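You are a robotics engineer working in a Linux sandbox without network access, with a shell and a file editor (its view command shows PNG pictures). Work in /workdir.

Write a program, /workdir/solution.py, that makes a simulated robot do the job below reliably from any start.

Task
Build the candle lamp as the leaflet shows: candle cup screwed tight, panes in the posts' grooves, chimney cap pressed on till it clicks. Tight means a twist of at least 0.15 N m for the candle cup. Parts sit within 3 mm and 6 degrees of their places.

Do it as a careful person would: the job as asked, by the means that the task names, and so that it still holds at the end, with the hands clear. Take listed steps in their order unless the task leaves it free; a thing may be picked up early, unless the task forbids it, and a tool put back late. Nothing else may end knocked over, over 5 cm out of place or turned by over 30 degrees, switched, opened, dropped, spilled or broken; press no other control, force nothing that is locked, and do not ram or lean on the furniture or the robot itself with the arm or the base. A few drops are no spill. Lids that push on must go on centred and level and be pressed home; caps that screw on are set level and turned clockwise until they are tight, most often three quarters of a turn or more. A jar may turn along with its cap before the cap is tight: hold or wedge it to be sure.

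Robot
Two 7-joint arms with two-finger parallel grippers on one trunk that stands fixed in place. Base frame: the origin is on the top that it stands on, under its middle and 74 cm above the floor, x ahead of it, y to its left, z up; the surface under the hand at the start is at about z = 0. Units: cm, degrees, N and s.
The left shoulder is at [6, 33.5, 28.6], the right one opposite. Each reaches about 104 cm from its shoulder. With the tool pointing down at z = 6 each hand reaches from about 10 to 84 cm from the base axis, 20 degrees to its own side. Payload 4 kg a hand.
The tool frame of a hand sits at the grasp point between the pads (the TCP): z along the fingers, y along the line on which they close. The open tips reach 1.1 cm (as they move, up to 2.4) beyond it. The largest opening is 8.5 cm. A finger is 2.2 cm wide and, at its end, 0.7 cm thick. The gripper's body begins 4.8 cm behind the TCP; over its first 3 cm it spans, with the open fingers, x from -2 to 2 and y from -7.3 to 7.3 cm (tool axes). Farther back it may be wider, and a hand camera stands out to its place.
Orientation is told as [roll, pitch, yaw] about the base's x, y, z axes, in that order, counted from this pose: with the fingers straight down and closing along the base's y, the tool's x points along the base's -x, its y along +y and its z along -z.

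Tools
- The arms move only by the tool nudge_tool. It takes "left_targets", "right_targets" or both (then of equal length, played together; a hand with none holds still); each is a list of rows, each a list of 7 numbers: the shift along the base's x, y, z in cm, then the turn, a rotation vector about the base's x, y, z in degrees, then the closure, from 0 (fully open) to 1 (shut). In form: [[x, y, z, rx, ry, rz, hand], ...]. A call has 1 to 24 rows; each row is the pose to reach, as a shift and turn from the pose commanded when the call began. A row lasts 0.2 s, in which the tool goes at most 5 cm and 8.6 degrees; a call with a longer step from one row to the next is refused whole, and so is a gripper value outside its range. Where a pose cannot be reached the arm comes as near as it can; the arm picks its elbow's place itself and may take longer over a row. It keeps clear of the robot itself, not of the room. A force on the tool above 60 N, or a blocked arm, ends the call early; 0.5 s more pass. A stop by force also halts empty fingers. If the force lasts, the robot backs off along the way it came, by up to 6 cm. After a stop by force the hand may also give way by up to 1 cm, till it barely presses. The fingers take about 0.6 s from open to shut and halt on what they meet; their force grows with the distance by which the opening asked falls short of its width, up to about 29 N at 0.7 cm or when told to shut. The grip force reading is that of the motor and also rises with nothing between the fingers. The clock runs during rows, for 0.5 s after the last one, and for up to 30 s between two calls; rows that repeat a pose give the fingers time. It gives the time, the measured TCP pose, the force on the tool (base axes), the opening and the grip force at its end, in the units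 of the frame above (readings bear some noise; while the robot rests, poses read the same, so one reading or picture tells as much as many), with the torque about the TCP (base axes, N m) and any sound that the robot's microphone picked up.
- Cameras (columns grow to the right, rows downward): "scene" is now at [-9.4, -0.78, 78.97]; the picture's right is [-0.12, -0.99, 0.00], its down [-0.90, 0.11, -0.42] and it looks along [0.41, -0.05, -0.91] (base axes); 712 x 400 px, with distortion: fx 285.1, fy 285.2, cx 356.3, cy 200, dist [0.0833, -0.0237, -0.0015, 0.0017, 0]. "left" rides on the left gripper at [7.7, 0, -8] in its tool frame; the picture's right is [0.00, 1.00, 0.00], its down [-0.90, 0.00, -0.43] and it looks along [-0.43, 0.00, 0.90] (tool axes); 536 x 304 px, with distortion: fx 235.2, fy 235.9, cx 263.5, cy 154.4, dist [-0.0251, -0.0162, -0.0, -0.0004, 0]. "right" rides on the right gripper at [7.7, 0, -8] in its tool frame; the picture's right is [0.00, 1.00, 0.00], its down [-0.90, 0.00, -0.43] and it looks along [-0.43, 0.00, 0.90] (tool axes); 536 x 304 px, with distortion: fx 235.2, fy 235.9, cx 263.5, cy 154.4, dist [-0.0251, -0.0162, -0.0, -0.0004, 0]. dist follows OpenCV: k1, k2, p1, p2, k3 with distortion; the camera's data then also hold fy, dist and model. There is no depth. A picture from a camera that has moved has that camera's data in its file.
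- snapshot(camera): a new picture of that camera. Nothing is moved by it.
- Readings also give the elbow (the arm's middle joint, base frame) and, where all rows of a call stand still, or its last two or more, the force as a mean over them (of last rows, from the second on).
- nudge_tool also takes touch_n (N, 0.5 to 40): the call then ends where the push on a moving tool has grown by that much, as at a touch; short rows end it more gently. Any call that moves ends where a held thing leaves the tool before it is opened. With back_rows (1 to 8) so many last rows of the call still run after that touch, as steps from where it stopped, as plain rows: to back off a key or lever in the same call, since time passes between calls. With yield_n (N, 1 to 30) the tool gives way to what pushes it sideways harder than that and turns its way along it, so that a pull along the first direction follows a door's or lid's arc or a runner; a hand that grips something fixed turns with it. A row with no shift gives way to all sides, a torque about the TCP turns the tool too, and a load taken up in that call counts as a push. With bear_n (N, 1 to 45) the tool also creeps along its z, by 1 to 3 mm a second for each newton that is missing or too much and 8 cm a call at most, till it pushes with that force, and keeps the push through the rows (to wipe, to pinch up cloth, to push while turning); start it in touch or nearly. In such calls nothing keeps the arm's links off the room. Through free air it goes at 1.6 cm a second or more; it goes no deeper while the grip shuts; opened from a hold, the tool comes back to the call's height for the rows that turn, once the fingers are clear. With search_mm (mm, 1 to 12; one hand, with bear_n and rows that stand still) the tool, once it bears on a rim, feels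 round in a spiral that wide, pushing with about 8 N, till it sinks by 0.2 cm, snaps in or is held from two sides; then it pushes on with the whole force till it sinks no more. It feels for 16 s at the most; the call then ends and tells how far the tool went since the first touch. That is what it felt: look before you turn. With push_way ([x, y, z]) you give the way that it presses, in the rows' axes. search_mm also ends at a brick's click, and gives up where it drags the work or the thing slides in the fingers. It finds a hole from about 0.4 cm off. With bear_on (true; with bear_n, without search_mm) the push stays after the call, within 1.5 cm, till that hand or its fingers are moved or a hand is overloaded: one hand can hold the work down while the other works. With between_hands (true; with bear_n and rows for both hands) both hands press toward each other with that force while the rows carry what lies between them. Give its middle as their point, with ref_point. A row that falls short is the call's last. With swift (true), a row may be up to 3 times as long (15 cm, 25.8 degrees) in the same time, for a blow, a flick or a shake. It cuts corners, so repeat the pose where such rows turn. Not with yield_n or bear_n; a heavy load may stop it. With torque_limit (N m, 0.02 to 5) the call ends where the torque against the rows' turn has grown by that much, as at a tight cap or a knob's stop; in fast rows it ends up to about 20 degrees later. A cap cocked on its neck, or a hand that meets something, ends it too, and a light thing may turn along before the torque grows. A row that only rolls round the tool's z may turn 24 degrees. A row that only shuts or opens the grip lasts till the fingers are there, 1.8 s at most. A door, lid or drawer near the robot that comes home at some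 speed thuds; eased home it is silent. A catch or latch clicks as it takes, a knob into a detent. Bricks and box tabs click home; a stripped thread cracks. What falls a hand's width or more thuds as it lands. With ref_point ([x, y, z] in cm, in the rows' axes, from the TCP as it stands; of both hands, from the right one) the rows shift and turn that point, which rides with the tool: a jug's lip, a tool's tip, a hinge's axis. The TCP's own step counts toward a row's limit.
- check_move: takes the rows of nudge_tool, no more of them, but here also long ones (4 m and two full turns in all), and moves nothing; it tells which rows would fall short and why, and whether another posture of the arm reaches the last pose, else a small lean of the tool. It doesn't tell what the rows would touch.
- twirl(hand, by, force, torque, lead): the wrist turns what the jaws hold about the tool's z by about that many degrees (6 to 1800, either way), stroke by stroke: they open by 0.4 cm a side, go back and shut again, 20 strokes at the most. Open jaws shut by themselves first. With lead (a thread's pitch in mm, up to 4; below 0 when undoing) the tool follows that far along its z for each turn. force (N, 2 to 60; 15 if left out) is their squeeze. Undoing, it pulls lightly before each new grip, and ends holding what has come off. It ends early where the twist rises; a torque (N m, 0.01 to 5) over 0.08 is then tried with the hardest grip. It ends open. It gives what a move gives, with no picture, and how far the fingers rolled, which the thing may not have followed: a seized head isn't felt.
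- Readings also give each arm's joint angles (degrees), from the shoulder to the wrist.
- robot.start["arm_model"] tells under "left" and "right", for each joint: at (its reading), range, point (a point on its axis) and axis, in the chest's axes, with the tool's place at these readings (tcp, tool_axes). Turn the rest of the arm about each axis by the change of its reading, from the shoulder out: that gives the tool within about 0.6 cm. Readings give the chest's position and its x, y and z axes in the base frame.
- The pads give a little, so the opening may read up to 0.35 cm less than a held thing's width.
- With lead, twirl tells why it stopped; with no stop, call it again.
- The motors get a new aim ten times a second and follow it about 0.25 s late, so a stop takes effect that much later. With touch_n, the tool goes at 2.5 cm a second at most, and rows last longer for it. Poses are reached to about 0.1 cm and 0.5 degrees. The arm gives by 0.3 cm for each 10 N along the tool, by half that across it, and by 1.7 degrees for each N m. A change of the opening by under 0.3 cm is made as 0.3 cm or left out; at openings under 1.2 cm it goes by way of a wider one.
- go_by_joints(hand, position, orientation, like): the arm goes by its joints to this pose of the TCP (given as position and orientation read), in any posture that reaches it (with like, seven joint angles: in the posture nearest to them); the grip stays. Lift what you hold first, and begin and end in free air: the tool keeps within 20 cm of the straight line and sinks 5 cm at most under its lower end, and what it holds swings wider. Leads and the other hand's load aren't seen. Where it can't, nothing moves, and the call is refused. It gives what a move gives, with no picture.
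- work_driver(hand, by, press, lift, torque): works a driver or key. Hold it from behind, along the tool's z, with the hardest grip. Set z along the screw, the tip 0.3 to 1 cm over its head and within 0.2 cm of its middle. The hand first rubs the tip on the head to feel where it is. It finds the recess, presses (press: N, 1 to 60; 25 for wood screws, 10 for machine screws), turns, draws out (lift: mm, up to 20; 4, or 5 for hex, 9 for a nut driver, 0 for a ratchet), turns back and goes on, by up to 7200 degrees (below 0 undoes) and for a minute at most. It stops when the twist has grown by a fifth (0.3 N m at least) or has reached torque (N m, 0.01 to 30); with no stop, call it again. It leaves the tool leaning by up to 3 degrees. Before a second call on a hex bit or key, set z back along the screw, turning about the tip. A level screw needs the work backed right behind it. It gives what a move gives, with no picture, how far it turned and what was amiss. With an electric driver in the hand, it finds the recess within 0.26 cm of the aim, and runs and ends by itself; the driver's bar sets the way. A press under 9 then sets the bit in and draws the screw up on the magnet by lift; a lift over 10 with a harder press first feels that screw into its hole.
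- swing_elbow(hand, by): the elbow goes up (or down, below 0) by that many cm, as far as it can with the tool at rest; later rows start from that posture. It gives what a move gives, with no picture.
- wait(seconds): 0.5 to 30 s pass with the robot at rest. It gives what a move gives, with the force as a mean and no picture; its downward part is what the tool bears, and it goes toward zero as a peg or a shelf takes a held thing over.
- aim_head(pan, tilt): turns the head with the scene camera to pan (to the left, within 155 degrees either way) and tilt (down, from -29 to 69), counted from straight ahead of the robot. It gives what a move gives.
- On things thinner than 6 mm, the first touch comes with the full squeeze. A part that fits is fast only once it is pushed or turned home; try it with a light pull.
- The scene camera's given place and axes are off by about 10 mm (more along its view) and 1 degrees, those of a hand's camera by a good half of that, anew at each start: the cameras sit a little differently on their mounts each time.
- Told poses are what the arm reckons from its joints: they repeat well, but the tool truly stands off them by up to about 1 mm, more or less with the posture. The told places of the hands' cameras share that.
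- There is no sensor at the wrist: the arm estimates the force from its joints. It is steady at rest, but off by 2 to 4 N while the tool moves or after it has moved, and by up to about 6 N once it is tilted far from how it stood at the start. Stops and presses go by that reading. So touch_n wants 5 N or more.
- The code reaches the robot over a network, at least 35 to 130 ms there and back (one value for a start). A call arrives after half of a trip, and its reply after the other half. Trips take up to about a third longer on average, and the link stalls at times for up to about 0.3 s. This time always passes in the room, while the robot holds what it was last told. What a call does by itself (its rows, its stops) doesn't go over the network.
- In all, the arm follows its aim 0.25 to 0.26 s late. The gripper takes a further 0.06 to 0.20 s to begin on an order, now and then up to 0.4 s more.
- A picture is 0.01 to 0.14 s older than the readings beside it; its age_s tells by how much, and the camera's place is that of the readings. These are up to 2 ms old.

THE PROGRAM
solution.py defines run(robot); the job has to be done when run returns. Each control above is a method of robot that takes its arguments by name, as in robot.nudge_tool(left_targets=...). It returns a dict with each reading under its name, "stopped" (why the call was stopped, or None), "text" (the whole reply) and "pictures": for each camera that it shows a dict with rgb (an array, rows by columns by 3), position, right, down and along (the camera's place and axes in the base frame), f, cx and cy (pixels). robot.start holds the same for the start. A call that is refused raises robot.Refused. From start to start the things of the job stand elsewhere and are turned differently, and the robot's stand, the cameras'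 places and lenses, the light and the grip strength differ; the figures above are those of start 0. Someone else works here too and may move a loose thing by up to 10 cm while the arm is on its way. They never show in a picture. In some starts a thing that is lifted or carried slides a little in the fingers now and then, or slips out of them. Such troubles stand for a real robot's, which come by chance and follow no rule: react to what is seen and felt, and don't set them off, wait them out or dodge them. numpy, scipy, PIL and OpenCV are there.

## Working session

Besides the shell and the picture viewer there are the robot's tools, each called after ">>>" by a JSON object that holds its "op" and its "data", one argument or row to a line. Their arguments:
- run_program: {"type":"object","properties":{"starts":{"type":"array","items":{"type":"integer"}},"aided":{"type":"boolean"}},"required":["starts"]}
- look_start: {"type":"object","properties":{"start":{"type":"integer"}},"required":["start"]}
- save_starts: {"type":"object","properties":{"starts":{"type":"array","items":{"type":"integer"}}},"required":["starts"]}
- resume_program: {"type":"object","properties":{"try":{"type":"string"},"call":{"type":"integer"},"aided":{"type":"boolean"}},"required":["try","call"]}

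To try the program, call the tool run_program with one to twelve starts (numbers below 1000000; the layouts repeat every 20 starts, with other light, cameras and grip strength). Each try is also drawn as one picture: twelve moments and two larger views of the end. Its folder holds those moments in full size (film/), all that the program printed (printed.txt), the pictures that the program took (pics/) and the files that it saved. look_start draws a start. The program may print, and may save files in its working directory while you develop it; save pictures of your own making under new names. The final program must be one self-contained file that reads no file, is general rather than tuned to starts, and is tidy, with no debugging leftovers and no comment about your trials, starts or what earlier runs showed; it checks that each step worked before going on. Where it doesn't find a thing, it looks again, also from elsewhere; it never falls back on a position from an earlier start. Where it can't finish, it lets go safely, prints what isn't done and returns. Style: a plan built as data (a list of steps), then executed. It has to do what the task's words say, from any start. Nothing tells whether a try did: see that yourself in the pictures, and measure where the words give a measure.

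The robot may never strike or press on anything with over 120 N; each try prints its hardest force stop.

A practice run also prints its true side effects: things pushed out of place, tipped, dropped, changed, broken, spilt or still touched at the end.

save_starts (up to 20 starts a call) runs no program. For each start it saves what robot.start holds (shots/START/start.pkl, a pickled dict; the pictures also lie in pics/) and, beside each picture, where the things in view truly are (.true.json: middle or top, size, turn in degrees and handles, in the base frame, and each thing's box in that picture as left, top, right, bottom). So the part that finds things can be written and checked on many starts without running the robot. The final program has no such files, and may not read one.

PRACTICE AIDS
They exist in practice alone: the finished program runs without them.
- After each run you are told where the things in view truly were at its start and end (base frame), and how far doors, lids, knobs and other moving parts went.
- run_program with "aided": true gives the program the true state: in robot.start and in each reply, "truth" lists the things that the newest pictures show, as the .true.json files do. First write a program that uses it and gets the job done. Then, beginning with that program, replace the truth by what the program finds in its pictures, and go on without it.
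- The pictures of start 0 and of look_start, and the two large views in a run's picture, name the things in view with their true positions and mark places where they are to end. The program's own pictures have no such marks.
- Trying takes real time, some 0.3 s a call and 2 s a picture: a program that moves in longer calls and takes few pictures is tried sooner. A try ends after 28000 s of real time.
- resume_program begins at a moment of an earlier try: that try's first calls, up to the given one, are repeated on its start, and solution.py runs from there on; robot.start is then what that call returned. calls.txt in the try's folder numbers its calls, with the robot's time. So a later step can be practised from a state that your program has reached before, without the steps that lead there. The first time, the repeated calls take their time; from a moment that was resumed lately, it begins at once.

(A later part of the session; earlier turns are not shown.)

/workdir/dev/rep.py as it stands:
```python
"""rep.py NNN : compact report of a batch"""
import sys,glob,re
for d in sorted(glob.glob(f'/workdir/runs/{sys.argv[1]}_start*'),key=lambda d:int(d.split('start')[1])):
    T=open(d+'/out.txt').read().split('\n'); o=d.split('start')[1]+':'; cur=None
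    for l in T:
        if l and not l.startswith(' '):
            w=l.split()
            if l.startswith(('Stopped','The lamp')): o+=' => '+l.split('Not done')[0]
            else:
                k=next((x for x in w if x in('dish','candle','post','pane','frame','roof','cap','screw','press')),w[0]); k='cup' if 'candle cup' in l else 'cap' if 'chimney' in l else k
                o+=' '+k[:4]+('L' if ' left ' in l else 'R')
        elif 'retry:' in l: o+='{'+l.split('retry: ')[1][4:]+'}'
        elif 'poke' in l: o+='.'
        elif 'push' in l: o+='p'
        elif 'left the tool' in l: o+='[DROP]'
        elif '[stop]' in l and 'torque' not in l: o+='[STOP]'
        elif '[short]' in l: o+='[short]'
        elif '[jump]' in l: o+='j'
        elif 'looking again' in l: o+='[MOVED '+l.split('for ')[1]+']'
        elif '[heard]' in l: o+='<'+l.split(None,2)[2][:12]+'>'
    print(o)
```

>>> {"op": "run_program", "data": {
  "starts": [60,63,67,69,70,71,74,75,76,78,79,77],
  "aided": true
}}

```text
start 60: the program ran to its end; ended at 791 s after 382 calls; force stops 0; side effects: none; picture: runs/031_start60/film.png
truly, at the start (base frame, cm): lamp foot middle [32.1, -9.1, 1.7], turned -107.0 degrees; drip dish middle [44.7, 4.2, 0.5], turned -7.0 degrees; lamp candle middle [44.1, -5.3, 2.5], turned -101.0 degrees; grooved post middle [21.2, 1.9, 8.2], turned 96.0 degrees; grooved post middle [25.8, 6.4, 8.2], turned -174.0 degrees; grooved post middle [31.1, 2.9, 8.2], turned 96.0 degrees; grooved post middle [35.7, 7.4, 8.2], turned 96.0 degrees; amber pane middle [25.0, -23.4, 6.9], turned -103.0 degrees; amber pane middle [30.1, -24.6, 6.9], turned -103.0 degrees; amber pane middle [34.7, -25.7, 6.9], turned -103.0 degrees; amber pane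 middle [39.6, -26.9, 6.9], turned -103.0 degrees; lamp top frame middle [8.2, -20.4, 0.6], turned -93.0 degrees; lamp roof middle [38.5, 17.8, 3.3], turned -92.0 degrees; candle cup middle [16.5, -11.2, 1.5], turned -1.0 degrees; chimney cap middle [11.7, 3.9, 1.1], turned 48.0 degrees; lamp leaflet middle [59.4, -8.0, 13.3], turned -90.0 degrees
truly, at the end (base frame, cm): lamp foot middle [32.1, -9.4, 1.7], turned -143.0 degrees; grooved post middle [26.3, -8.6, 7.8], turned -53.0 degrees; grooved post middle [31.3, -15.2, 7.8], turned 37.0 degrees; grooved post middle [32.9, -3.6, 7.8], turned -143.0 degrees; amber pane middle [29.6, -6.1, 7.7], turned 37.0 degrees; amber pane middle [28.8, -11.9, 7.7], turned 127.0 degrees; lamp roof middle [32.1, -9.5, 17.2], turned -143.0 degrees; chimney cap middle [32.1, -9.5, 20.7], turned -6.0 degrees; fondue leaflet middle [49.5, 48.0, 13.3], turned -90.0 degrees; fondue fork middle [26.6, 30.8, 9.3], turned -90.0 degrees; fondue fork middle [26.6, 25.2, 9.3], turned -90.0 degrees; warmer leg middle [21.1, 30.8, 5.6], turned -90.0 degrees; post holder middle [28.4, 4.7, 1.2], turned -84.0 degrees; warmer leg middle [21.1, 25.2, 5.6], turned -90.0 degrees; pane holder middle [32.4, -25.2, 1.4], turned -103.0 degrees; lamp leaflet middle [59.4, -8.0, 13.3], turned -90.0 degrees

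start 63: the program ran to its end; ended at 672 s after 347 calls; force stops 0; side effects: none; picture: runs/031_start63/film.png
truly, at the start (base frame, cm): lamp foot middle [29.5, -8.0, 1.7], turned -90.0 degrees; drip dish middle [41.3, -7.8, 0.5], turned 45.0 degrees; lamp candle middle [14.7, 7.8, 2.5], turned 40.0 degrees; grooved post middle [20.4, 1.6, 8.2], turned 92.0 degrees; grooved post middle [25.3, 5.7, 8.2], turned -178.0 degrees; grooved post middle [30.4, 1.9, 8.2], turned 92.0 degrees; grooved post middle [35.3, 6.0, 8.2], turned 92.0 degrees; amber pane middle [23.2, -22.4, 6.9], turned -93.0 degrees; amber pane middle [28.4, -22.6, 6.9], turned -93.0 degrees; amber pane middle [33.2, -22.9, 6.9], turned -93.0 degrees; amber pane middle [38.2, -23.1, 6.9], turned -93.0 degrees; lamp top frame middle [24.3, -36.0, 0.6], turned -176.0 degrees; lamp roof middle [49.3, 17.5, 3.3], turned -86.0 degrees; candle cup middle [14.6, -13.1, 1.5], turned 79.0 degrees; chimney cap middle [1.9, -15.2, 1.1], turned 82.0 degrees; lamp leaflet middle [57.4, -13.9, 13.3], turned -87.0 degrees
truly, at the end (base frame, cm): lamp foot middle [29.5, -7.9, 1.7], turned -99.0 degrees; grooved post middle [24.8, -11.3, 7.8], turned -8.0 degrees; grooved post middle [32.9, -12.6, 7.8], turned 82.0 degrees; grooved post middle [26.0, -3.2, 7.8], turned -99.0 degrees; amber pane middle [28.9, -12.0, 7.7], turned 172.0 degrees; amber pane middle [25.4, -7.2, 7.7], turned -98.0 degrees; lamp roof middle [29.4, -7.9, 17.2], turned -99.0 degrees; chimney cap middle [29.5, -7.9, 20.7], turned 73.0 degrees; post holder middle [27.9, 3.8, 1.2], turned -88.0 degrees; carousel hub middle [17.7, -58.0, 1.3], turned -90.0 degrees; carousel platter middle [24.0, -49.0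, 9.3], turned -90.0 degrees; pane holder middle [30.8, -22.7, 1.4], turned -93.0 degrees; lamp leaflet middle [57.4, -13.9, 13.3], turned -87.0 degrees; carousel base middle [28.2, -68.0, 0.9], turned -90.0 degrees; platter holder middle [24.0, -49.0, 1.2], turned -90.0 degrees; carousel crossbar middle [33.5, -48.0, 0.6], turned -88.0 degrees

start 67: the program ran to its end; ended at 732 s after 366 calls; force stops 0; side effects: none; picture: runs/031_start67/film.png
truly, at the start (base frame, cm): lamp foot middle [26.3, -9.8, 1.7], turned -67.0 degrees; drip dish middle [39.0, -9.5, 0.5], turned 139.0 degrees; lamp candle middle [12.3, 7.1, 2.5], turned 36.0 degrees; grooved post middle [21.0, 2.6, 8.2], turned 90.0 degrees; grooved post middle [26.0, 6.6, 8.2], turned 180.0 degrees; grooved post middle [31.0, 2.6, 8.2], turned 90.0 degrees; grooved post middle [36.0, 6.6, 8.2], turned 90.0 degrees; amber pane middle [24.8, -25.8, 6.9], turned -82.0 degrees; amber pane middle [30.0, -25.1, 6.9], turned -82.0 degrees; amber pane middle [34.7, -24.4, 6.9], turned -82.0 degrees; amber pane middle [39.7, -23.8, 6.9], turned -82.0 degrees; lamp top frame middle [0.4, -15.8, 0.6], turned 16.0 degrees; lamp roof middle [39.4, 17.0, 3.3], turned 93.0 degrees; candle cup middle [14.7, -3.7, 1.5], turned 63.0 degrees; chimney cap middle [26.8, 17.6, 1.1], turned 96.0 degrees; lamp leaflet middle [59.3, -1.5, 13.3], turned -91.0 degrees
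truly, at the end (base frame, cm): lamp foot middle [26.2, -10.1, 1.7], turned -68.0 degrees; lamp candle middle [26.2, -10.1, 6.3], turned 58.0 degrees; grooved post middle [23.9, -15.4, 7.8], turned 22.0 degrees; grooved post middle [31.5, -12.4, 7.8], turned 112.0 degrees; grooved post middle [28.5, -4.7, 7.8], turned -158.0 degrees; grooved post middle [20.9, -7.8, 7.8], turned -69.0 degrees; amber pane middle [24.6, -6.3, 7.7], turned 22.0 degrees; amber pane middle [30.0, -8.5, 7.7], turned -68.0 degrees; amber pane middle [22.4, -11.6, 7.7], turned 111.0 degrees; lamp top frame middle [26.2, -10.1, 14.1], turned 112.0 degrees; lamp roof middle [26.2, -10.1, 17.2], turned -159.0 degrees; chimney cap middle [26.2, -10.1, 20.6], turned -157.0 degrees; fondue leaflet middle [49.5, 48.0, 13.3], turned -90.0 degrees; fondue fork middle [26.6, 30.8, 9.3], turned -90.0 degrees; warmer leg middle [21.1, 30.8, 5.6], turned -90.0 degrees; post holder middle [28.5, 4.6, 1.2], turned -90.0 degrees

start 69: the program ran to its end; ended at 745 s after 374 calls; force stops 0; side effects: none; picture: runs/031_start69/film.png
truly, at the start (base frame, cm): lamp foot middle [23.9, -7.1, 1.7], turned 93.0 degrees; drip dish middle [40.8, -10.2, 0.5], turned -73.0 degrees; lamp candle middle [34.1, -7.4, 2.5], turned 178.0 degrees; grooved post middle [21.0, 2.9, 8.2], turned 87.0 degrees; grooved post middle [26.2, 6.7, 8.2], turned 177.0 degrees; grooved post middle [31.0, 2.4, 8.2], turned 87.0 degrees; grooved post middle [36.2, 6.2, 8.2], turned 87.0 degrees; amber pane middle [23.3, -20.7, 6.9], turned -86.0 degrees; amber pane middle [28.5, -20.3, 6.9], turned -86.0 degrees; amber pane middle [33.3, -20.0, 6.9], turned -86.0 degrees; amber pane middle [38.3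, -19.6, 6.9], turned -86.0 degrees; lamp top frame middle [24.2, -35.7, 0.6], turned -88.0 degrees; lamp roof middle [38.4, 16.8, 3.3], turned -178.0 degrees; candle cup middle [10.9, -12.7, 1.5], turned -47.0 degrees; chimney cap middle [13.6, -22.8, 1.1], turned -104.0 degrees; lamp leaflet middle [58.5, -11.5, 13.3], turned -91.0 degrees
truly, at the end (base frame, cm): lamp foot middle [23.9, -7.3, 1.7], turned 86.0 degrees; grooved post middle [19.6, -11.1, 7.8], turned -4.0 degrees; grooved post middle [27.8, -11.7, 7.8], turned 86.0 degrees; grooved post middle [28.3, -3.5, 7.8], turned 176.0 degrees; grooved post middle [20.1, -2.9, 7.8], turned -94.0 degrees; amber pane middle [23.7, -11.4, 7.7], turned 176.0 degrees; amber pane middle [19.8, -7.1, 7.7], turned -94.0 degrees; amber pane middle [28.0, -7.6, 7.7], turned -93.0 degrees; lamp top frame middle [23.9, -7.3, 14.1], turned 176.0 degrees; lamp roof middle [23.9, -7.4, 17.2], turned 86.0 degrees; chimney cap middle [23.9, -7.4, 20.6], turned 163.0 degrees; carousel platter middle [24.0, -49.0, 9.3], turned -90.0 degrees; post holder middle [28.6, 4.5, 1.2], turned -93.0 degrees; platter holder middle [24.0, -49.0, 1.2], turned -90.0 degrees; pane holder middle [30.8, -20.1, 1.4], turned -86.0 degrees; carousel vane middle [44.3, -52.1, 2.9], turned 0.0 degrees

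start 70: the program ran to its end; ended at 1088 s after 580 calls; force stops 0; side effects: none; picture: runs/031_start70/film.png
truly, at the start (base frame, cm): lamp foot middle [29.9, -36.9, 1.7], turned -97.0 degrees; drip dish middle [40.8, -30.2, 0.5], turned -91.0 degrees; lamp candle middle [54.5, -11.6, 2.5], turned -148.0 degrees; grooved post middle [13.4, -26.6, 8.2], turned 93.0 degrees; grooved post middle [18.1, -22.4, 8.2], turned -177.0 degrees; grooved post middle [23.4, -26.1, 8.2], turned 93.0 degrees; grooved post middle [28.1, -21.8, 8.2], turned 93.0 degrees; amber pane middle [23.9, -51.3, 6.9], turned -90.0 degrees; amber pane middle [29.1, -51.3, 6.9], turned -90.0 degrees; amber pane middle [33.9, -51.3, 6.9], turned -90.0 degrees; amber pane middle [38.9, -51.3, 6.9], turned -90.0 degrees; lamp top frame middle [10.9, -50.2, 0.6], turned 163.0 degrees; lamp roof middle [38.5, -12.2, 3.3], turned -92.0 degrees; candle cup middle [43.6, -37.2, 1.5], turned -148.0 degrees; chimney cap middle [25.1, -62.9, 1.1], turned -153.0 degrees; fondue fork middle [26.6, 0.8, 9.3], turned -90.0 degrees
truly, at the end (base frame, cm): lamp foot middle [29.7, -37.2, 1.7], turned -104.0 degrees; drip dish middle [29.8, -37.1, 2.4], turned -145.0 degrees; lamp candle middle [29.7, -37.1, 6.3], turned -162.0 degrees; grooved post middle [15.0, -39.3, 0.9], turned -105.0 degrees; grooved post middle [26.8, -31.9, 7.8], turned -104.0 degrees; grooved post middle [34.8, -34.0, 7.8], turned 166.0 degrees; grooved post middle [32.7, -42.1, 7.8], turned 76.0 degrees; amber pane middle [25.7, -35.9, 8.4], turned -105.0 degrees; amber pane middle [30.8, -33.0, 7.6], turned -14.0 degrees; amber pane middle [24.6, -42.6, 2.5], turned 150.0 degrees; amber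 pane middle [33.2, -38.0, 7.7], turned -113.0 degrees; lamp top frame middle [10.9, -50.0, 0.6], turned 163.0 degrees; lamp roof middle [38.5, -12.2, 3.3], turned -92.0 degrees; candle cup middle [29.7, -37.2, 3.7], turned -179.0 degrees; chimney cap middle [25.1, -62.9, 1.1], turned -153.0 degrees; fondue fork middle [26.6, -4.8, 9.3], turned -90.0 degrees

start 71: the program ran to its end; ended at 1706 s after 851 calls; force stops 0; side effects: none; picture: runs/031_start71/film.png
truly, at the start (base frame, cm): lamp foot middle [36.1, -38.9, 1.7], turned -8.0 degrees; drip dish middle [23.4, -39.4, 0.5], turned 61.0 degrees; lamp candle middle [27.0, -65.4, 2.5], turned 54.0 degrees; grooved post middle [25.5, -28.2, 8.2], turned 88.0 degrees; grooved post middle [30.6, -24.3, 8.2], turned 178.0 degrees; grooved post middle [35.5, -28.5, 8.2], turned 88.0 degrees; grooved post middle [40.6, -24.7, 8.2], turned 88.0 degrees; amber pane middle [24.4, -51.5, 6.9], turned -90.0 degrees; amber pane middle [29.6, -51.5, 6.9], turned -90.0 degrees; amber pane middle [34.4, -51.6, 6.9], turned -90.0 degrees; amber pane middle [39.4, -51.6, 6.9], turned -90.0 degrees; lamp top frame middle [10.0, -62.0, 0.6], turned -138.0 degrees; lamp roof middle [37.9, -14.1, 3.3], turned -89.0 degrees; candle cup middle [13.5, -24.1, 1.5], turned -22.0 degrees; chimney cap middle [15.0, -36.5, 1.1], turned -141.0 degrees; pane holder middle [32.0, -51.5, 1.4], turned -90.0 degrees
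truly, at the end (base frame, cm): lamp foot middle [35.9, -38.9, 1.7], turned -9.0 degrees; drip dish middle [36.0, -38.9, 2.4], turned 92.0 degrees; lamp candle middle [35.9, -38.9, 6.3], turned 106.0 degrees; grooved post middle [46.3, -28.9, 0.9], turned 179.0 degrees; grooved post middle [31.1, -42.7, 7.8], turned -9.0 degrees; grooved post middle [39.3, -43.9, 7.8], turned 81.0 degrees; grooved post middle [34.5, -27.0, 3.3], turned 174.0 degrees; amber pane middle [35.2, -43.3, 7.6], turned 172.0 degrees; amber pane middle [32.2, -36.2, 8.5], turned 80.0 degrees; amber pane middle [38.4, -29.2, 2.9], turned -11.0 degrees; amber pane middle [40.0, -39.7, 7.7], turned -99.0 degrees; lamp top frame middle [36.2, -38.9, 15.1], turned -99.0 degrees; lamp roof middle [37.4, -14.4, 4.4], turned -92.0 degrees; candle cup middle [35.9, -38.9, 3.7], turned -38.0 degrees; chimney cap middle [15.0, -36.5, 1.1], turned -141.0 degrees; fondue fork middle [26.6, -4.8, 9.3], turned -90.0 degrees

start 74: the program ran to its end; ended at 668 s after 335 calls; force stops 0; side effects: none; picture: runs/031_start74/film.png
truly, at the start (base frame, cm): lamp foot middle [31.3, 1.1, 1.7], turned -89.0 degrees; drip dish middle [45.0, 14.5, 0.5], turned -109.0 degrees; lamp candle middle [43.2, 1.0, 2.5], turned 67.0 degrees; grooved post middle [21.3, 11.5, 8.2], turned 89.0 degrees; grooved post middle [26.4, 15.4, 8.2], turned 179.0 degrees; grooved post middle [31.3, 11.2, 8.2], turned 89.0 degrees; grooved post middle [36.4, 15.1, 8.2], turned 89.0 degrees; amber pane middle [22.6, -11.4, 6.9], turned -88.0 degrees; amber pane middle [27.9, -11.3, 6.9], turned -88.0 degrees; amber pane middle [32.6, -11.1, 6.9], turned -88.0 degrees; amber pane middle [37.6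, -11.0, 6.9], turned -88.0 degrees; lamp top frame middle [10.7, -16.6, 0.6], turned -64.0 degrees; lamp roof middle [37.5, 27.6, 3.3], turned -86.0 degrees; candle cup middle [15.7, 8.6, 1.5], turned 24.0 degrees; chimney cap middle [25.2, 22.8, 1.1], turned -28.0 degrees; fondue leaflet middle [49.5, 58.0, 13.3], turned -90.0 degrees
truly, at the end (base frame, cm): lamp foot middle [31.3, 1.0, 1.7], turned -97.0 degrees; grooved post middle [26.7, -2.6, 7.8], turned -7.0 degrees; grooved post middle [27.7, 5.6, 7.8], turned -97.0 degrees; amber pane middle [27.2, 1.5, 7.7], turned -97.0 degrees; lamp top frame middle [31.3, 1.0, 14.1], turned 173.0 degrees; lamp roof middle [31.3, 0.9, 17.2], turned 173.0 degrees; chimney cap middle [31.3, 1.0, 20.7], turned -125.0 degrees; fondue fork middle [26.6, 40.8, 9.3], turned -90.0 degrees; warmer leg middle [21.1, 40.8, 5.6], turned -90.0 degrees; fondue leaflet middle [49.5, 58.0, 13.3], turned -90.0 degrees; pane holder middle [30.2, -11.2, 1.4], turned -88.0 degrees; fondue fork middle [26.6, 35.2, 9.3], turned -90.0 degrees; post holder middle [28.8, 13.3, 1.2], turned -91.0 degrees; warmer leg middle [21.1, 35.2, 5.6], turned -90.0 degrees; warmer leg middle [15.6, 38.0, 5.6], turned -90.0 degrees; fondue slate middle [17.6, 58.0, 1.0], turned -90.0 degrees

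start 75: the program ran to its end; ended at 835 s after 410 calls; force stops 0; side effects: none; picture: runs/031_start75/film.png
truly, at the start (base frame, cm): lamp foot middle [29.5, 2.0, 1.7], turned -90.0 degrees; drip dish middle [40.4, 12.3, 0.5], turned -118.0 degrees; lamp candle middle [33.7, -21.1, 2.5], turned 61.0 degrees; grooved post middle [18.1, 11.4, 8.2], turned 89.0 degrees; grooved post middle [23.2, 15.3, 8.2], turned 179.0 degrees; grooved post middle [28.1, 11.2, 8.2], turned 89.0 degrees; grooved post middle [33.2, 15.1, 8.2], turned 89.0 degrees; amber pane middle [21.4, -11.2, 6.9], turned -87.0 degrees; amber pane middle [26.6, -10.9, 6.9], turned -87.0 degrees; amber pane middle [31.4, -10.6, 6.9], turned -87.0 degrees; amber pane middle [36.4, -10.4, 6.9], turned -87.0 degrees; lamp top frame middle [19.5, -25.0, 0.6], turned -117.0 degrees; lamp roof middle [41.0, 25.9, 3.3], turned -88.0 degrees; candle cup middle [43.5, -19.6, 1.5], turned 7.0 degrees; chimney cap middle [45.2, -12.6, 1.1], turned 86.0 degrees; fondue fork middle [26.6, 35.2, 9.3], turned -90.0 degrees
truly, at the end (base frame, cm): lamp foot middle [29.6, 1.9, 1.7], turned -102.0 degrees; grooved post middle [24.8, -1.3, 7.8], turned -12.0 degrees; grooved post middle [32.8, -3.1, 7.8], turned 78.0 degrees; grooved post middle [34.6, 5.0, 7.8], turned 168.0 degrees; grooved post middle [26.5, 6.7, 7.8], turned -102.0 degrees; amber pane middle [28.7, -2.1, 7.7], turned 168.0 degrees; amber pane middle [25.6, 2.7, 7.7], turned -103.0 degrees; amber pane middle [33.7, 0.9, 7.7], turned -103.0 degrees; lamp top frame middle [29.7, 1.8, 14.1], turned -102.0 degrees; lamp roof middle [29.7, 1.7, 17.2], turned -102.0 degrees; chimney cap middle [29.7, 1.7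, 20.6], turned 73.0 degrees; pane holder middle [29.0, -10.8, 1.4], turned -87.0 degrees; post holder middle [25.7, 13.2, 1.2], turned -91.0 degrees; carousel platter middle [24.0, -39.0, 9.3], turned -90.0 degrees; carousel base middle [28.2, -58.0, 0.9], turned -90.0 degrees; carousel vane middle [44.3, -54.7, 2.9], turned 0.0 degrees

start 76: the program ran to its end; ended at 777 s after 425 calls; force stops 0; side effects: none; picture: runs/031_start76/film.png
truly, at the start (base frame, cm): lamp foot middle [29.5, -3.0, 1.7], turned -90.0 degrees; drip dish middle [43.7, -2.7, 0.5], turned -94.0 degrees; lamp candle middle [51.2, 22.1, 2.5], turned 88.0 degrees; grooved post middle [19.4, 6.1, 8.2], turned 90.0 degrees; grooved post middle [24.3, 10.1, 8.2], turned -180.0 degrees; grooved post middle [29.4, 6.1, 8.2], turned 90.0 degrees; grooved post middle [34.3, 10.1, 8.2], turned 90.0 degrees; amber pane middle [29.2, -15.7, 6.9], turned -93.0 degrees; amber pane middle [34.4, -15.9, 6.9], turned -93.0 degrees; amber pane middle [39.2, -16.1, 6.9], turned -93.0 degrees; amber pane middle [44.2, -16.3, 6.9], turned -93.0 degrees; lamp top frame middle [11.7, -13.0, 0.6], turned -139.0 degrees; lamp roof middle [38.5, 22.8, 3.3], turned -92.0 degrees; candle cup middle [42.9, 12.1, 1.5], turned -46.0 degrees; chimney cap middle [27.8, 21.0, 1.1], turned 161.0 degrees; lamp leaflet middle [58.6, -2.7, 13.3], turned -89.0 degrees
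truly, at the end (base frame, cm): lamp foot middle [29.9, -3.0, 1.7], turned -104.0 degrees; drip dish middle [30.0, -3.1, 2.4], turned -108.0 degrees; lamp candle middle [29.9, -3.0, 6.3], turned 76.0 degrees; grooved post middle [24.9, -6.0, 7.8], turned -14.0 degrees; grooved post middle [32.9, -8.0, 7.8], turned 75.0 degrees; grooved post middle [34.9, 0.0, 7.8], turned 166.0 degrees; grooved post middle [26.9, 2.0, 7.8], turned -104.0 degrees; amber pane middle [29.2, -15.7, 6.9], turned -93.0 degrees; amber pane middle [33.9, -4.0, 7.7], turned -104.0 degrees; amber pane middle [28.9, -6.9, 7.7], turned 166.0 degrees; amber pane middle [37.7, -16.4, 3.0], turned -92.0 degrees; lamp top frame middle [11.7, -13.0, 0.6], turned -139.0 degrees; lamp roof middle [38.5, 22.8, 3.3], turned -92.0 degrees; candle cup middle [29.9, -3.0, 3.7], turned -75.0 degrees; chimney cap middle [27.8, 21.0, 1.1], turned 161.0 degrees; fondue fork middle [26.6, 35.8, 9.3], turned -90.0 degrees

start 78: the program ran to its end; ended at 706 s after 364 calls; force stops 0; side effects: none; picture: runs/031_start78/film.png
truly, at the start (base frame, cm): lamp foot middle [26.4, -36.6, 1.7], turned -86.0 degrees; drip dish middle [43.9, -34.1, 0.5], turned -154.0 degrees; lamp candle middle [37.2, -35.4, 2.5], turned -10.0 degrees; grooved post middle [12.9, -26.7, 8.2], turned 89.0 degrees; grooved post middle [18.0, -22.8, 8.2], turned 179.0 degrees; grooved post middle [22.9, -26.9, 8.2], turned 89.0 degrees; grooved post middle [28.0, -23.0, 8.2], turned 89.0 degrees; amber pane middle [23.9, -51.8, 6.9], turned -89.0 degrees; amber pane middle [29.2, -51.7, 6.9], turned -89.0 degrees; amber pane middle [33.9, -51.6, 6.9], turned -89.0 degrees; amber pane middle [38.9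, -51.6, 6.9], turned -89.0 degrees; lamp top frame middle [9.4, -61.9, 0.6], turned -142.0 degrees; lamp roof middle [37.6, -12.2, 3.3], turned -97.0 degrees; candle cup middle [44.4, -42.6, 1.5], turned 67.0 degrees; chimney cap middle [11.4, -46.0, 1.1], turned 31.0 degrees; fondue fork middle [26.6, 0.8, 9.3], turned -90.0 degrees
truly, at the end (base frame, cm): lamp foot middle [26.5, -36.5, 1.7], turned -88.0 degrees; drip dish middle [26.4, -36.5, 2.4], turned -132.0 degrees; lamp candle middle [26.5, -36.5, 6.3], turned -8.0 degrees; grooved post middle [22.5, -40.7, 7.8], turned 1.0 degrees; grooved post middle [22.3, -32.5, 7.8], turned -88.0 degrees; grooved post middle [30.5, -32.3, 7.8], turned -180.0 degrees; grooved post middle [30.7, -40.5, 7.8], turned 90.0 degrees; amber pane middle [26.4, -32.3, 7.7], turned 2.0 degrees; amber pane middle [30.6, -36.4, 7.7], turned -88.0 degrees; amber pane middle [26.6, -40.5, 7.7], turned -178.0 degrees; amber pane middle [22.4, -36.6, 7.7], turned 92.0 degrees; lamp top frame middle [26.5, -36.5, 14.1], turned -178.0 degrees; lamp roof middle [26.5, -36.5, 17.2], turned -88.0 degrees; candle cup middle [26.5, -36.5, 3.7], turned 116.0 degrees; chimney cap middle [26.5, -36.5, 20.6], turned 34.0 degrees; post holder middle [20.5, -24.8, 1.2], turned -91.0 degrees

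start 79: the program ran to its end; ended at 637 s after 327 calls; force stops 0; side effects: none; picture: runs/031_start79/film.png
truly, at the start (base frame, cm): lamp foot middle [29.3, 40.9, 1.7], turned -92.0 degrees; drip dish middle [44.8, 55.3, 0.5], turned 128.0 degrees; lamp candle middle [43.9, 36.1, 2.5], turned -53.0 degrees; grooved post middle [22.7, 53.8, 8.2], turned 90.0 degrees; grooved post middle [27.7, 57.8, 8.2], turned -180.0 degrees; grooved post middle [32.7, 53.8, 8.2], turned 90.0 degrees; grooved post middle [37.7, 57.8, 8.2], turned 90.0 degrees; amber pane middle [23.9, 28.7, 6.9], turned -90.0 degrees; amber pane middle [29.1, 28.7, 6.9], turned -90.0 degrees; amber pane middle [33.9, 28.7, 6.9], turned -90.0 degrees; amber pane middle [38.9, 28.7, 6.9], turned -90.0 degrees; lamp top frame middle [7.0, 19.2, 0.6], turned -169.0 degrees; lamp roof middle [38.5, 68.1, 3.3], turned -90.0 degrees; candle cup middle [40.6, 44.8, 1.5], turned 15.0 degrees; chimney cap middle [10.2, 42.8, 1.1], turned 5.0 degrees; warmer leg middle [21.1, 80.8, 5.6], turned -90.0 degrees
truly, at the end (base frame, cm): lamp foot middle [29.3, 40.8, 1.7], turned -93.0 degrees; grooved post middle [33.2, 36.5, 7.8], turned 87.0 degrees; grooved post middle [25.5, 45.1, 7.8], turned -93.0 degrees; grooved post middle [33.7, 44.7, 7.8], turned 177.0 degrees; grooved post middle [25.0, 36.9, 7.8], turned -3.0 degrees; amber pane middle [25.3, 41.0, 7.7], turned 87.0 degrees; amber pane middle [29.1, 36.7, 7.7], turned 177.0 degrees; amber pane middle [33.4, 40.6, 7.7], turned -93.0 degrees; lamp top frame middle [29.4, 40.8, 14.1], turned -93.0 degrees; lamp roof middle [29.4, 40.7, 17.2], turned -3.0 degrees; chimney cap middle [29.4, 40.7, 20.7], turned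 -148.0 degrees; pane holder middle [31.5, 28.7, 1.4], turned -90.0 degrees; carousel vane middle [44.3, -27.3, 2.9], turned 0.0 degrees; post holder middle [30.2, 55.8, 1.2], turned -90.0 degrees; carousel vane middle [44.3, -21.0, 2.9], turned 0.0 degrees; lamp leaflet middle [59.4, 42.0, 13.3], turned -90.0 degrees

start 77: the program ran to its end; ended at 700 s after 349 calls; force stops 0; side effects: none; picture: runs/031_start77/film.png
truly, at the start (base frame, cm): lamp foot middle [29.5, -8.0, 1.7], turned -90.0 degrees; drip dish middle [42.8, -2.2, 0.5], turned 44.0 degrees; lamp candle middle [9.9, -0.2, 2.5], turned 26.0 degrees; grooved post middle [19.5, 1.8, 8.2], turned 89.0 degrees; grooved post middle [24.5, 5.7, 8.2], turned 179.0 degrees; grooved post middle [29.5, 1.6, 8.2], turned 89.0 degrees; grooved post middle [34.5, 5.6, 8.2], turned 89.0 degrees; amber pane middle [15.2, -20.5, 6.9], turned -89.0 degrees; amber pane middle [20.4, -20.4, 6.9], turned -89.0 degrees; amber pane middle [25.2, -20.3, 6.9], turned -89.0 degrees; amber pane middle [30.2, -20.2, 6.9], turned -89.0 degrees; lamp top frame middle [20.6, -36.1, 0.6], turned -3.0 degrees; lamp roof middle [37.7, 18.6, 3.3], turned -96.0 degrees; candle cup middle [40.7, -18.6, 1.5], turned 168.0 degrees; chimney cap middle [11.4, 11.0, 1.1], turned 129.0 degrees; fondue fork middle [26.6, 25.2, 9.3], turned -90.0 degrees
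truly, at the end (base frame, cm): lamp foot middle [29.5, -7.9, 1.7], turned -89.0 degrees; lamp candle middle [29.5, -7.9, 6.3], turned 28.0 degrees; grooved post middle [25.5, -12.1, 7.8], turned 1.0 degrees; grooved post middle [33.7, -11.9, 7.8], turned 91.0 degrees; grooved post middle [33.5, -3.7, 7.8], turned -179.0 degrees; grooved post middle [25.3, -3.9, 7.8], turned -89.0 degrees; amber pane middle [29.4, -3.8, 7.7], turned 1.0 degrees; amber pane middle [25.3, -7.9, 7.7], turned -89.0 degrees; amber pane middle [33.5, -7.8, 7.7], turned -89.0 degrees; lamp top frame middle [29.4, -7.8, 14.1], turned -179.0 degrees; lamp roof middle [29.4, -7.8, 17.2], turned 91.0 degrees; chimney cap middle [29.4, -7.8, 20.6], turned -50.0 degrees; fondue leaflet middle [49.5, 48.0, 13.3], turned -90.0 degrees; fondue fork middle [26.6, 30.8, 9.3], turned -90.0 degrees; post holder middle [27.0, 3.8, 1.2], turned -91.0 degrees; pane holder middle [22.6, -20.3, 1.4], turned -89.0 degrees
```

```bash
cd /workdir && python3 dev/rep.py 031
```

```text
60: dishL. cupL. screL candL. postL. postL... postL.... postL..... paneR.. paneL. paneR. paneR. framL. roofR{fingers miss the roof} roofR[MOVED roof]{roof has moved} roofL. capR. presR<snap> => The lamp is built.
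63: dishL. cupL. screL candR... postL. postL. postL. postL. paneL. paneR. paneR. paneL.. framL. roofL. capL. presL<snap> => The lamp is built.
67: dishL{fingers miss the dish} dishL[MOVED dish]{dish has moved} dishL. cupL. screL candR. postL.. postL.. postL. postL. paneL. paneR. paneR. paneR. framL. roofR. capR..p presR<snap> => The lamp is built.
69: dishL. cupL. screL candL. postL. postL... postL.... postL... paneL. paneR. paneL. paneL. framL[DROP]{frame slipped out} framL.p roofR. capL.. presL<snap> => The lamp is built.
70: dishR. cupR. screR candR. postR. postR. postR. postL. paneR.. paneR. paneR.. paneR......[MOVED foot]. framR[MOVED foot]{ot find the foot again} framR[MOVED foot]{ot find the foot again} framR[MOVED foot]{ot find the foot again} framR[MOVED foot]{ot find the foot again} framR[MOVED foot]{ot find the foot again} framR[MOVED foot]{ot find the foot again} framR[MOVED foot]{ot find the foot again} => Stopped: cannot find the foot again. 
71: dishR. cupR. screR candR. postR.. postR.p postR.. postR.. paneR. paneR. paneR. paneR..............................{pane does not go in} paneR........... framR............[MOVED foot]{ot find the foot again} framR.........p{frame does not look seated} framR[MOVED foot]{frame has moved} framR. roofR[MOVED foot]{ot find the foot again} roofR[MOVED foot]{ot find the foot again} roofR[MOVED foot]{ot find the foot again} roofR[MOVED roof]{ot find the roof again} roofR[MOVED roof]{ot find the roof again} roofR[MOVED roof]{ot find the roof again} roofR[MOVED roof]{ot find the roof again} => Stopped: cannot find the roof again. 
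74: dishL. cupR. screL candL. postL... postL. postL. postL. paneL. paneL. paneL. paneL. framL. roofL. capR. presR<snap> => The lamp is built.
75:j dishR.. cupR. screL candL... postL... postL..... postL. postL... paneL. paneL. paneL. paneL.. framL. roofL. capL. presL<snap> => The lamp is built.
76:[short]j dishL[DROP]{dish slipped out} dishL. cupL. screL candL... postL. postL. postL. postL.. paneL. paneL. paneR[short][short]............................{right arm does not get through} paneR{fingers miss the pane} paneR{fingers miss the pane} paneR{fingers miss the pane} paneR{fingers miss the pane} paneR{fingers miss the pane} paneR{fingers miss the pane} => Stopped: the fingers miss the pane. 
77: dishL. cupL. screL candL. postL. postL.. postL. postL. paneL. paneL. paneR. paneL. framL. roofR. capR.... presR<snap> => The lamp is built.
78: dishR. cupR. screR candR... postR... postR. postR. postL. paneR. paneR.. paneR. paneR. framR. roofR. capR. presR<snap> => The lamp is built.
79: dishL. cupL. screL candL. postL.. postL. postL. postL. paneL. paneL. paneL. paneL. framL. roofL. capL. presL<snap> => The lamp is built.
```

```bash
cd /workdir && sed -n '/^pane 1/,/^top frame/p' runs/031_start70/out.txt | cut -c1-120; echo; sed -n '/^pane 1/,/^top frame/p' runs/031_start71/out.txt | cut -c1-100 | head -90
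```

```text
pane 1 in the grooves right 4.3 [ 33.75 -51.17  11.13 -90.06  -0.     0.98] 396.4
   sight pane rack 0.61 [ 0.03 -0.05 -0.02]
   grip 0.29
   sight foot 0.68 [-0.07  0.    0.08]
   in hand pane 0.72 0 [-0.   -0.01 -0.  ] 0.1
   poke [ 0.09  0.   11.54] [ 1.8 -0.2 -1.7]
     aim [0. 0.] got [0.08 0.05]
   poke [ 0.02 -0.02  0.97] [0.3 1.5 0.9]
     aim [-0.06 -0.02] got [-0.05 -0.  ]
   sight foot 0.61 [ 0.   -0.08 -0.01]
   placed 0.88 [-0.    0.    0.01  0.   -0.15 -0.02]
pane 2 in the grooves right 0.1 [ 38.77 -51.21  11.13  90.02   0.    -1.  ] 444.4
   sight pane rack 0.7 [-0.08  0.02  0.07]
   grip 0.29
   sight foot 0.56 [0.01 0.07 0.41]
   in hand pane 0.72 0 [-0.07  0.02  0.  ] 0.1
   poke [-0.03  0.07  3.09] [-1.1  2.1  1.5]
     aim [0. 0.] got [-0.04  0.02]
   sight foot 0.53 [ 0.21 -0.26  2.38]
   placed 0.53 [ 0.    0.49  0.05  0.    0.02 -1.12]
pane 3 in the grooves right 1.1 [ 29.11 -51.21  11.13  89.9    0.     1.42] 475.8
   sight pane rack 0.52 [-0.05  0.05  0.11]
   grip 0.29
   sight foot 0.42 [-0.02  0.02 -0.38]
   in hand pane 0.74 0 [ 0.    0.02 -0.  ] 0.2
   poke [ 0.03  0.06 11.51] [ 0.1  0.  -1.9]
     aim [0. 0.] got [0.05 0.11]
   poke [0.01 0.06 0.01] [ 0.  -0.3  1. ]
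     aim [-0.03 -0.06] got [-0.02 -0.03]
   sight foot 0.29 [-0.03 -0.06 -0.09]
   placed 0.73 [ 0.   -0.13 -0.02  0.   -1.06 -0.59]
pane 4 in the grooves right 2.9 [ 23.71 -51.3   11.11  90.42 -16.    -0.69] 518.5
   sight pane rack 0.58 [-0.12  0.03 -0.07]
   grip 0.29
   sight foot 0.42 [-0.03  0.14 -0.15]
   in hand pane 0.6 0 [-0.13  0.02  0.  ] 0.1
   poke [ 0.02 -0.01  3.82] [ 0.4 -0.4  0. ]
     aim [0. 0.] got [ 0.09 -0.  ]
   poke [0.07 0.04 3.17] [ 0.   0.9 -0.5]
     aim [-0.05  0.  ] got [0.07 0.02]
   sight foot 0.28 [-0.15 -0.09 -1.61]
   sight foot 0.42 [-0.18 -0.06 -1.66]
   in hand pane 0.61 0 [-0.01  0.    0.  ] 0.1
   poke [0.03 0.02 2.49] [ 0.2  0.2 -1. ]
     aim [-0.05  0.  ] got [ 0.02 -0.  ]
   sight foot 0.25 [-0.04 -0.05 -0.32]
   sight foot 0.43 [-0.05 -0.04 -0.7 ]
   in hand pane 0.61 0 [ 0.01 -0.   -0.  ] 0.1
   poke [0.03 0.01 1.45] [ 0.  -0.5  3.4]
     aim [-0.05  0.  ] got [ 0.02 -0.01]
   sight foot 0.24 [0.44 0.26 1.62]
   sight foot 0.4 [-0.09 -0.11 -1.32]
   in hand pane 0.6 0 [ 0.02 -0.   -0.  ] 0.0
   poke [0.06 0.05 2.58] [ 1.1  1.2 -1.4]
     aim [0. 0.] got [0.11 0.02]
   sight foot 0.23 [-0.11 -0.02 -0.59]
   sight foot 0.38 [-0.07  0.03 -0.54]
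   in hand pane 0.62 0 [-0.01  0.    0.  ] 0.1
   poke [0.04 0.04 0.02] [-1.6  0.8  1.1]
     aim [0. 0.] got [0.06 0.04]
   sight foot 0.23 [-0.09 -0.04  0.88]
   sight foot 0.33 [-0.   -0.02 -0.15]
  looking again for foot
  found foot [ 29.7  -37.08] 0.5 0.39
   sight foot 0.34 [-0.11  0.06 -0.46]
   in hand pane 0.63 0 [ 0. -0. -0.] 0.0
   poke [0.01 0.02 0.66] [-1.4  1.7  0.9]
     aim [0. 0.] got [0.01 0.  ]
   sight foot 0.29 [ 0.01 -0.    0.27]
   placed 0.85 [ 0.03  0.    0.13  0.   -1.05 -0.1 ]
top frame on the posts right 2.2 [ 14.82 -51.29   2.71  73.19 -16.     0.  ] 686.2

pane 1 in the grooves right 1.3 [ 24.37 -51.39  11.13 -90.28   0.     0.83] 412.9
   sight pane rack 0.59 [ 0.01 -0.04  0.04]
   grip 0.28
   sight foot 0.7 [-0.03  0.01 -0.24]
   in hand pane 0.73 0 [0.01 0.06 0.  ] 0.0
   poke [0.08 0.05 0.01] [-0.6 -0.5  2.7]
     aim [0. 0.] got [ 0.05 -0.  ]
   sight foot 0.68 [-0.03 -0.03  0.28]
   placed 0.91 [-0.    0.01 -0.06 -0.    0.52 -0.25]
pane 2 in the grooves right 2.7 [ 39.32 -51.47  11.13  90.05   0.    -1.15] 449.9
   sight pane rack 0.66 [ 0.02  0.03 -0.06]
   grip 0.28
   sight foot 0.66 [0.04 0.04 0.12]
   in hand pane 0.69 0 [ 0.02 -0.    0.  ] 0.1
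   poke [ 0.06  0.03 -0.02] [-1.7 -0.2  2.3]
     aim [0. 0.] got [0.09 0.01]
   sight foot 0.7 [-0.01 -0.03 -0.03]
   placed 0.83 [-0.   -0.01 -0.08  0.    0.78  0.22]
pane 3 in the grooves right 4.3 [ 34.35 -51.43  11.13  89.88   0.    -1.05] 485.8
   sight pane rack 0.68 [ 0.01  0.03 -0.07]
   grip 0.28
   sight foot 0.65 [-0.02  0.04 -0.04]
   in hand pane 0.66 0 [ 0.02  0.12 -0.  ] 0.3
   poke [-0.04  0.04 -0.  ] [-1.6 -0.9  2.1]
     aim [0. 0.] got [-0.01  0.06]
   sight foot 0.56 [ 0.04 -0.08 -0.04]
   placed 0.86 [ 0.   -0.01 -0.04  0.   -0.11  0.15]
pane 4 in the grooves right 0.0 [ 29.75 -51.37  11.13  90.08   0.     1.33] 520.7
   sight pane rack 0.72 [-0.04 -0.01 -0.09]
   grip 0.28
   sight foot 0.54 [-0.05  0.03  0.06]
   in hand pane 0.69 0 [ 0.02 -0.   -0.  ] 0.0
   poke [ 0.07  0.07 12.59] [-1.5 -0.3  0.7]
     aim [0. 0.] got [0.1 0.1]
   poke [ 0.1   0.04 12.6 ] [-2.  -0.6  1.3]
     aim [-0.05 -0.05] got [0.09 0.02]
   poke [ 0.08  0.03 12.58] [-2.8 -1.5  1.4]
     aim [-0.1  -0.06] got [0.02 0.  ]
   poke [ 0.05  0.01 12.45] [-1.5 -1.8 -0.7]
     aim [-0.11 -0.04] got [0.02 0.05]
   sight foot 0.57 [ 0.02 -0.01 -0.1 ]
   in hand pane 0.65 0 [-0.03  0.   -0.  ] 0.3
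   poke [ 0.08  0.05 12.44] [0.  0.  0.3]
     aim [-0.13 -0.1 ] got [-0.02 -0.01]
   poke [ 0.06  0.05 12.42] [-0.7 -1.7  0.9]
     aim [-0.18 -0.05] got [-0.07  0.08]
   poke [ 0.04  0.06 12.43] [ 0.1 -0.9  2.1]
     aim [-0.18 -0.06] got [-0.16  0.04]
   poke [ 0.08  0.04 12.42] [-2.  -0.2  0.9]
     aim [-0.17 -0.08] got [-0.12  0.  ]
   sight foot 0.54 [ 0.   -0.02 -0.05]
   in hand pane 0.66 0 [ 0.02 -0.   -0.  ] 0.0
   poke [ 0.09  0.09 12.55] [-1.1 -1.4 -1. ]
     aim [-0.11 -0.16] got [ 0.05 -0.05]
   poke [ 0.11  0.03 12.45] [-2.1 -1.5 -0.3]
     aim [-0.17 -0.04] got [-0.01  0.03]
   poke [ 0.05  0.03 12.46] [-0.5 -1.1  0. ]
     aim [-0.18 -0.04] got [-0.14 -0.02]
   poke [ 0.09  0.08 12.45] [ 0.8 -0.7  1.5]
     aim [-0.17 -0.02] got [-0.07  0.09]
   sight foot 0.55 [0.01 0.03 0.06]
   in hand pane 0.55 0 [-0.05  0.01  0.  ] 0.1
   poke [ 0.01  0.02 12.41] [-0.3 -1.7 -1.4]
     aim [-0.17 -0.04] got [-0.15  0.01]
   poke [ 0.07  0.05 12.41] [-1.3 -0.2  1.2]
     aim [-0.17 -0.04] got [-0.09  0.04]
   poke [ 0.08  0.04 12.38] [-2.7 -0.5  0. ]
     aim [-0.11 -0.18] got [ 0.01 -0.07]
   poke [ 0.1   0.03 11.96] [-1.2 -0.2 -0.2]
     aim [-0.07 -0.26] got [ 0.05 -0.16]
   sight foot 0.54 [ 0.   -0.02  0.09]
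   in hand pane 0.66 0 [ 0.06 -0.01 -0.  ] 0.2
   poke [-0.    0.03 12.04] [-1.1 -0.9  0.5]
     aim [0. 0.] got [0.05 0.02]
   poke [ 0.03  0.05 11.99] [-1.5 -1.8 -0.9]
     aim [-0.04 -0.03] got [0.06 0.06]
   poke [ 0.09  0.04 11.98] [-1.4 -0.1 -0.5]
     aim [-0.07 -0.03] got [0.03 0.  ]
   poke [ 0.07  0.07 11.96] [-2.  -1.7  0.6]
     aim [-0.11 -0.03] got [-0.02  0.03]
   sight foot 0.57 [-0.01  0.02 -0.19]
   in hand pane 0.62 0 [-0.02  0.    0.  ] 0.0
   poke [ 0.06  0.05 11.92] [-1.2 -1.1 -0.4]
     aim [-0.11 -0.08] got [-0.04 -0.05]
   poke [ 0.09  0.08 11.93] [-0.2 -2.  -0.3]
     aim [-0.17 -0.08] got [-0.07 -0.02]
   poke [ 0.09  0.09 11.82] [-0.7 -0.7 -1.7]
     aim [-0.16 -0.14] got [-0.02 -0.01]
   poke [ 0.07  0.09 11.78] [-1.1 -0.5 -2.3]
     aim [-0.14 -0.17] got [-0.03 -0.04]
```

```bash
cd /workdir && sed -n '/^pane 3/,$p' runs/031_start76/out.txt | cut -c1-230 | head -36
```

```text
pane 3 in the grooves right 9.1 [ 44.13 -16.63  11.01  88.2  -39.99  -1.19] 509.8
   sight pane rack 0.51 [0.02 0.04 0.57]
   grip 0.27
   [short] 269 right row 20 (row 20: joint 1, 6 at its end (1 is at the shoulder); short by 0.4 cm and 3.0 degrees)
   [short] 270 right row 1 (row 1: joint 1, 6 at its end (1 is at the shoulder); short by 2.0 cm and 0.0 degrees)
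   putting back: the right arm does not get through
   sight pane rack 0.5 [-0.27  0.06 -0.61]
   in hand pane 0.87 0 [ 0.01 -0.   -0.  ] 0.1
   poke [0.04 0.01 1.58] [1.1 2.2 6.6]
     aim [0. 0.] got [0.08 0.03]
   poke [0.   0.04 1.58] [0.2 3.7 7. ]
     aim [-0.06 -0.01] got [-0.02  0.04]
   poke [0.01 0.03 1.59] [0.2 3.1 5.8]
     aim [-0.04 -0.07] got [ 0.01 -0.02]
   poke [0.02 0.07 1.58] [0.9 2.5 6.3]
     aim [-0.04 -0.07] got [0.02 0.01]
   sight pane rack 0.53 [ 0.04 -0.03 -0.19]
   in hand pane 0.84 0 [ 0.09 -0.    0.  ] 0.1
   poke [ 0.03 -0.01  1.58] [0.4 3.  6.5]
     aim [-0.06 -0.12] got [ 0.01 -0.11]
   poke [0.04 0.04 1.58] [0.6 3.5 6. ]
     aim [-0.13 -0.06] got [-0.05 -0.  ]
   poke [0.   0.01 1.57] [0.9 2.5 7. ]
     aim [-0.05  0.08] got [-0.01  0.11]
   poke [0.03 0.07 1.58] [1.4 2.9 6.9]
     aim [-0.13 -0.12] got [-0.06 -0.03]
   sight pane rack 0.55 [ 0.08 -0.    0.53]
   in hand pane 0.84 0 [-0.07  0.    0.  ] 0.1
   poke [0.02 0.05 1.57] [0.5 3.5 6.7]
     aim [ 0.03 -0.1 ] got [ 0.09 -0.04]
   poke [0.04 0.03 1.57] [2.  3.5 6.3]
     aim [0.03 0.08] got [0.11 0.14]
   poke [0.02 0.07 1.57] [1.  3.4 6.3]
     aim [-0.17  0.03] got [-0.12  0.14]
   poke [0.05 0.05 1.57] [0.1 2.5 7.1]
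     aim [-0.13 -0.17] got [-0.05 -0.08]
```

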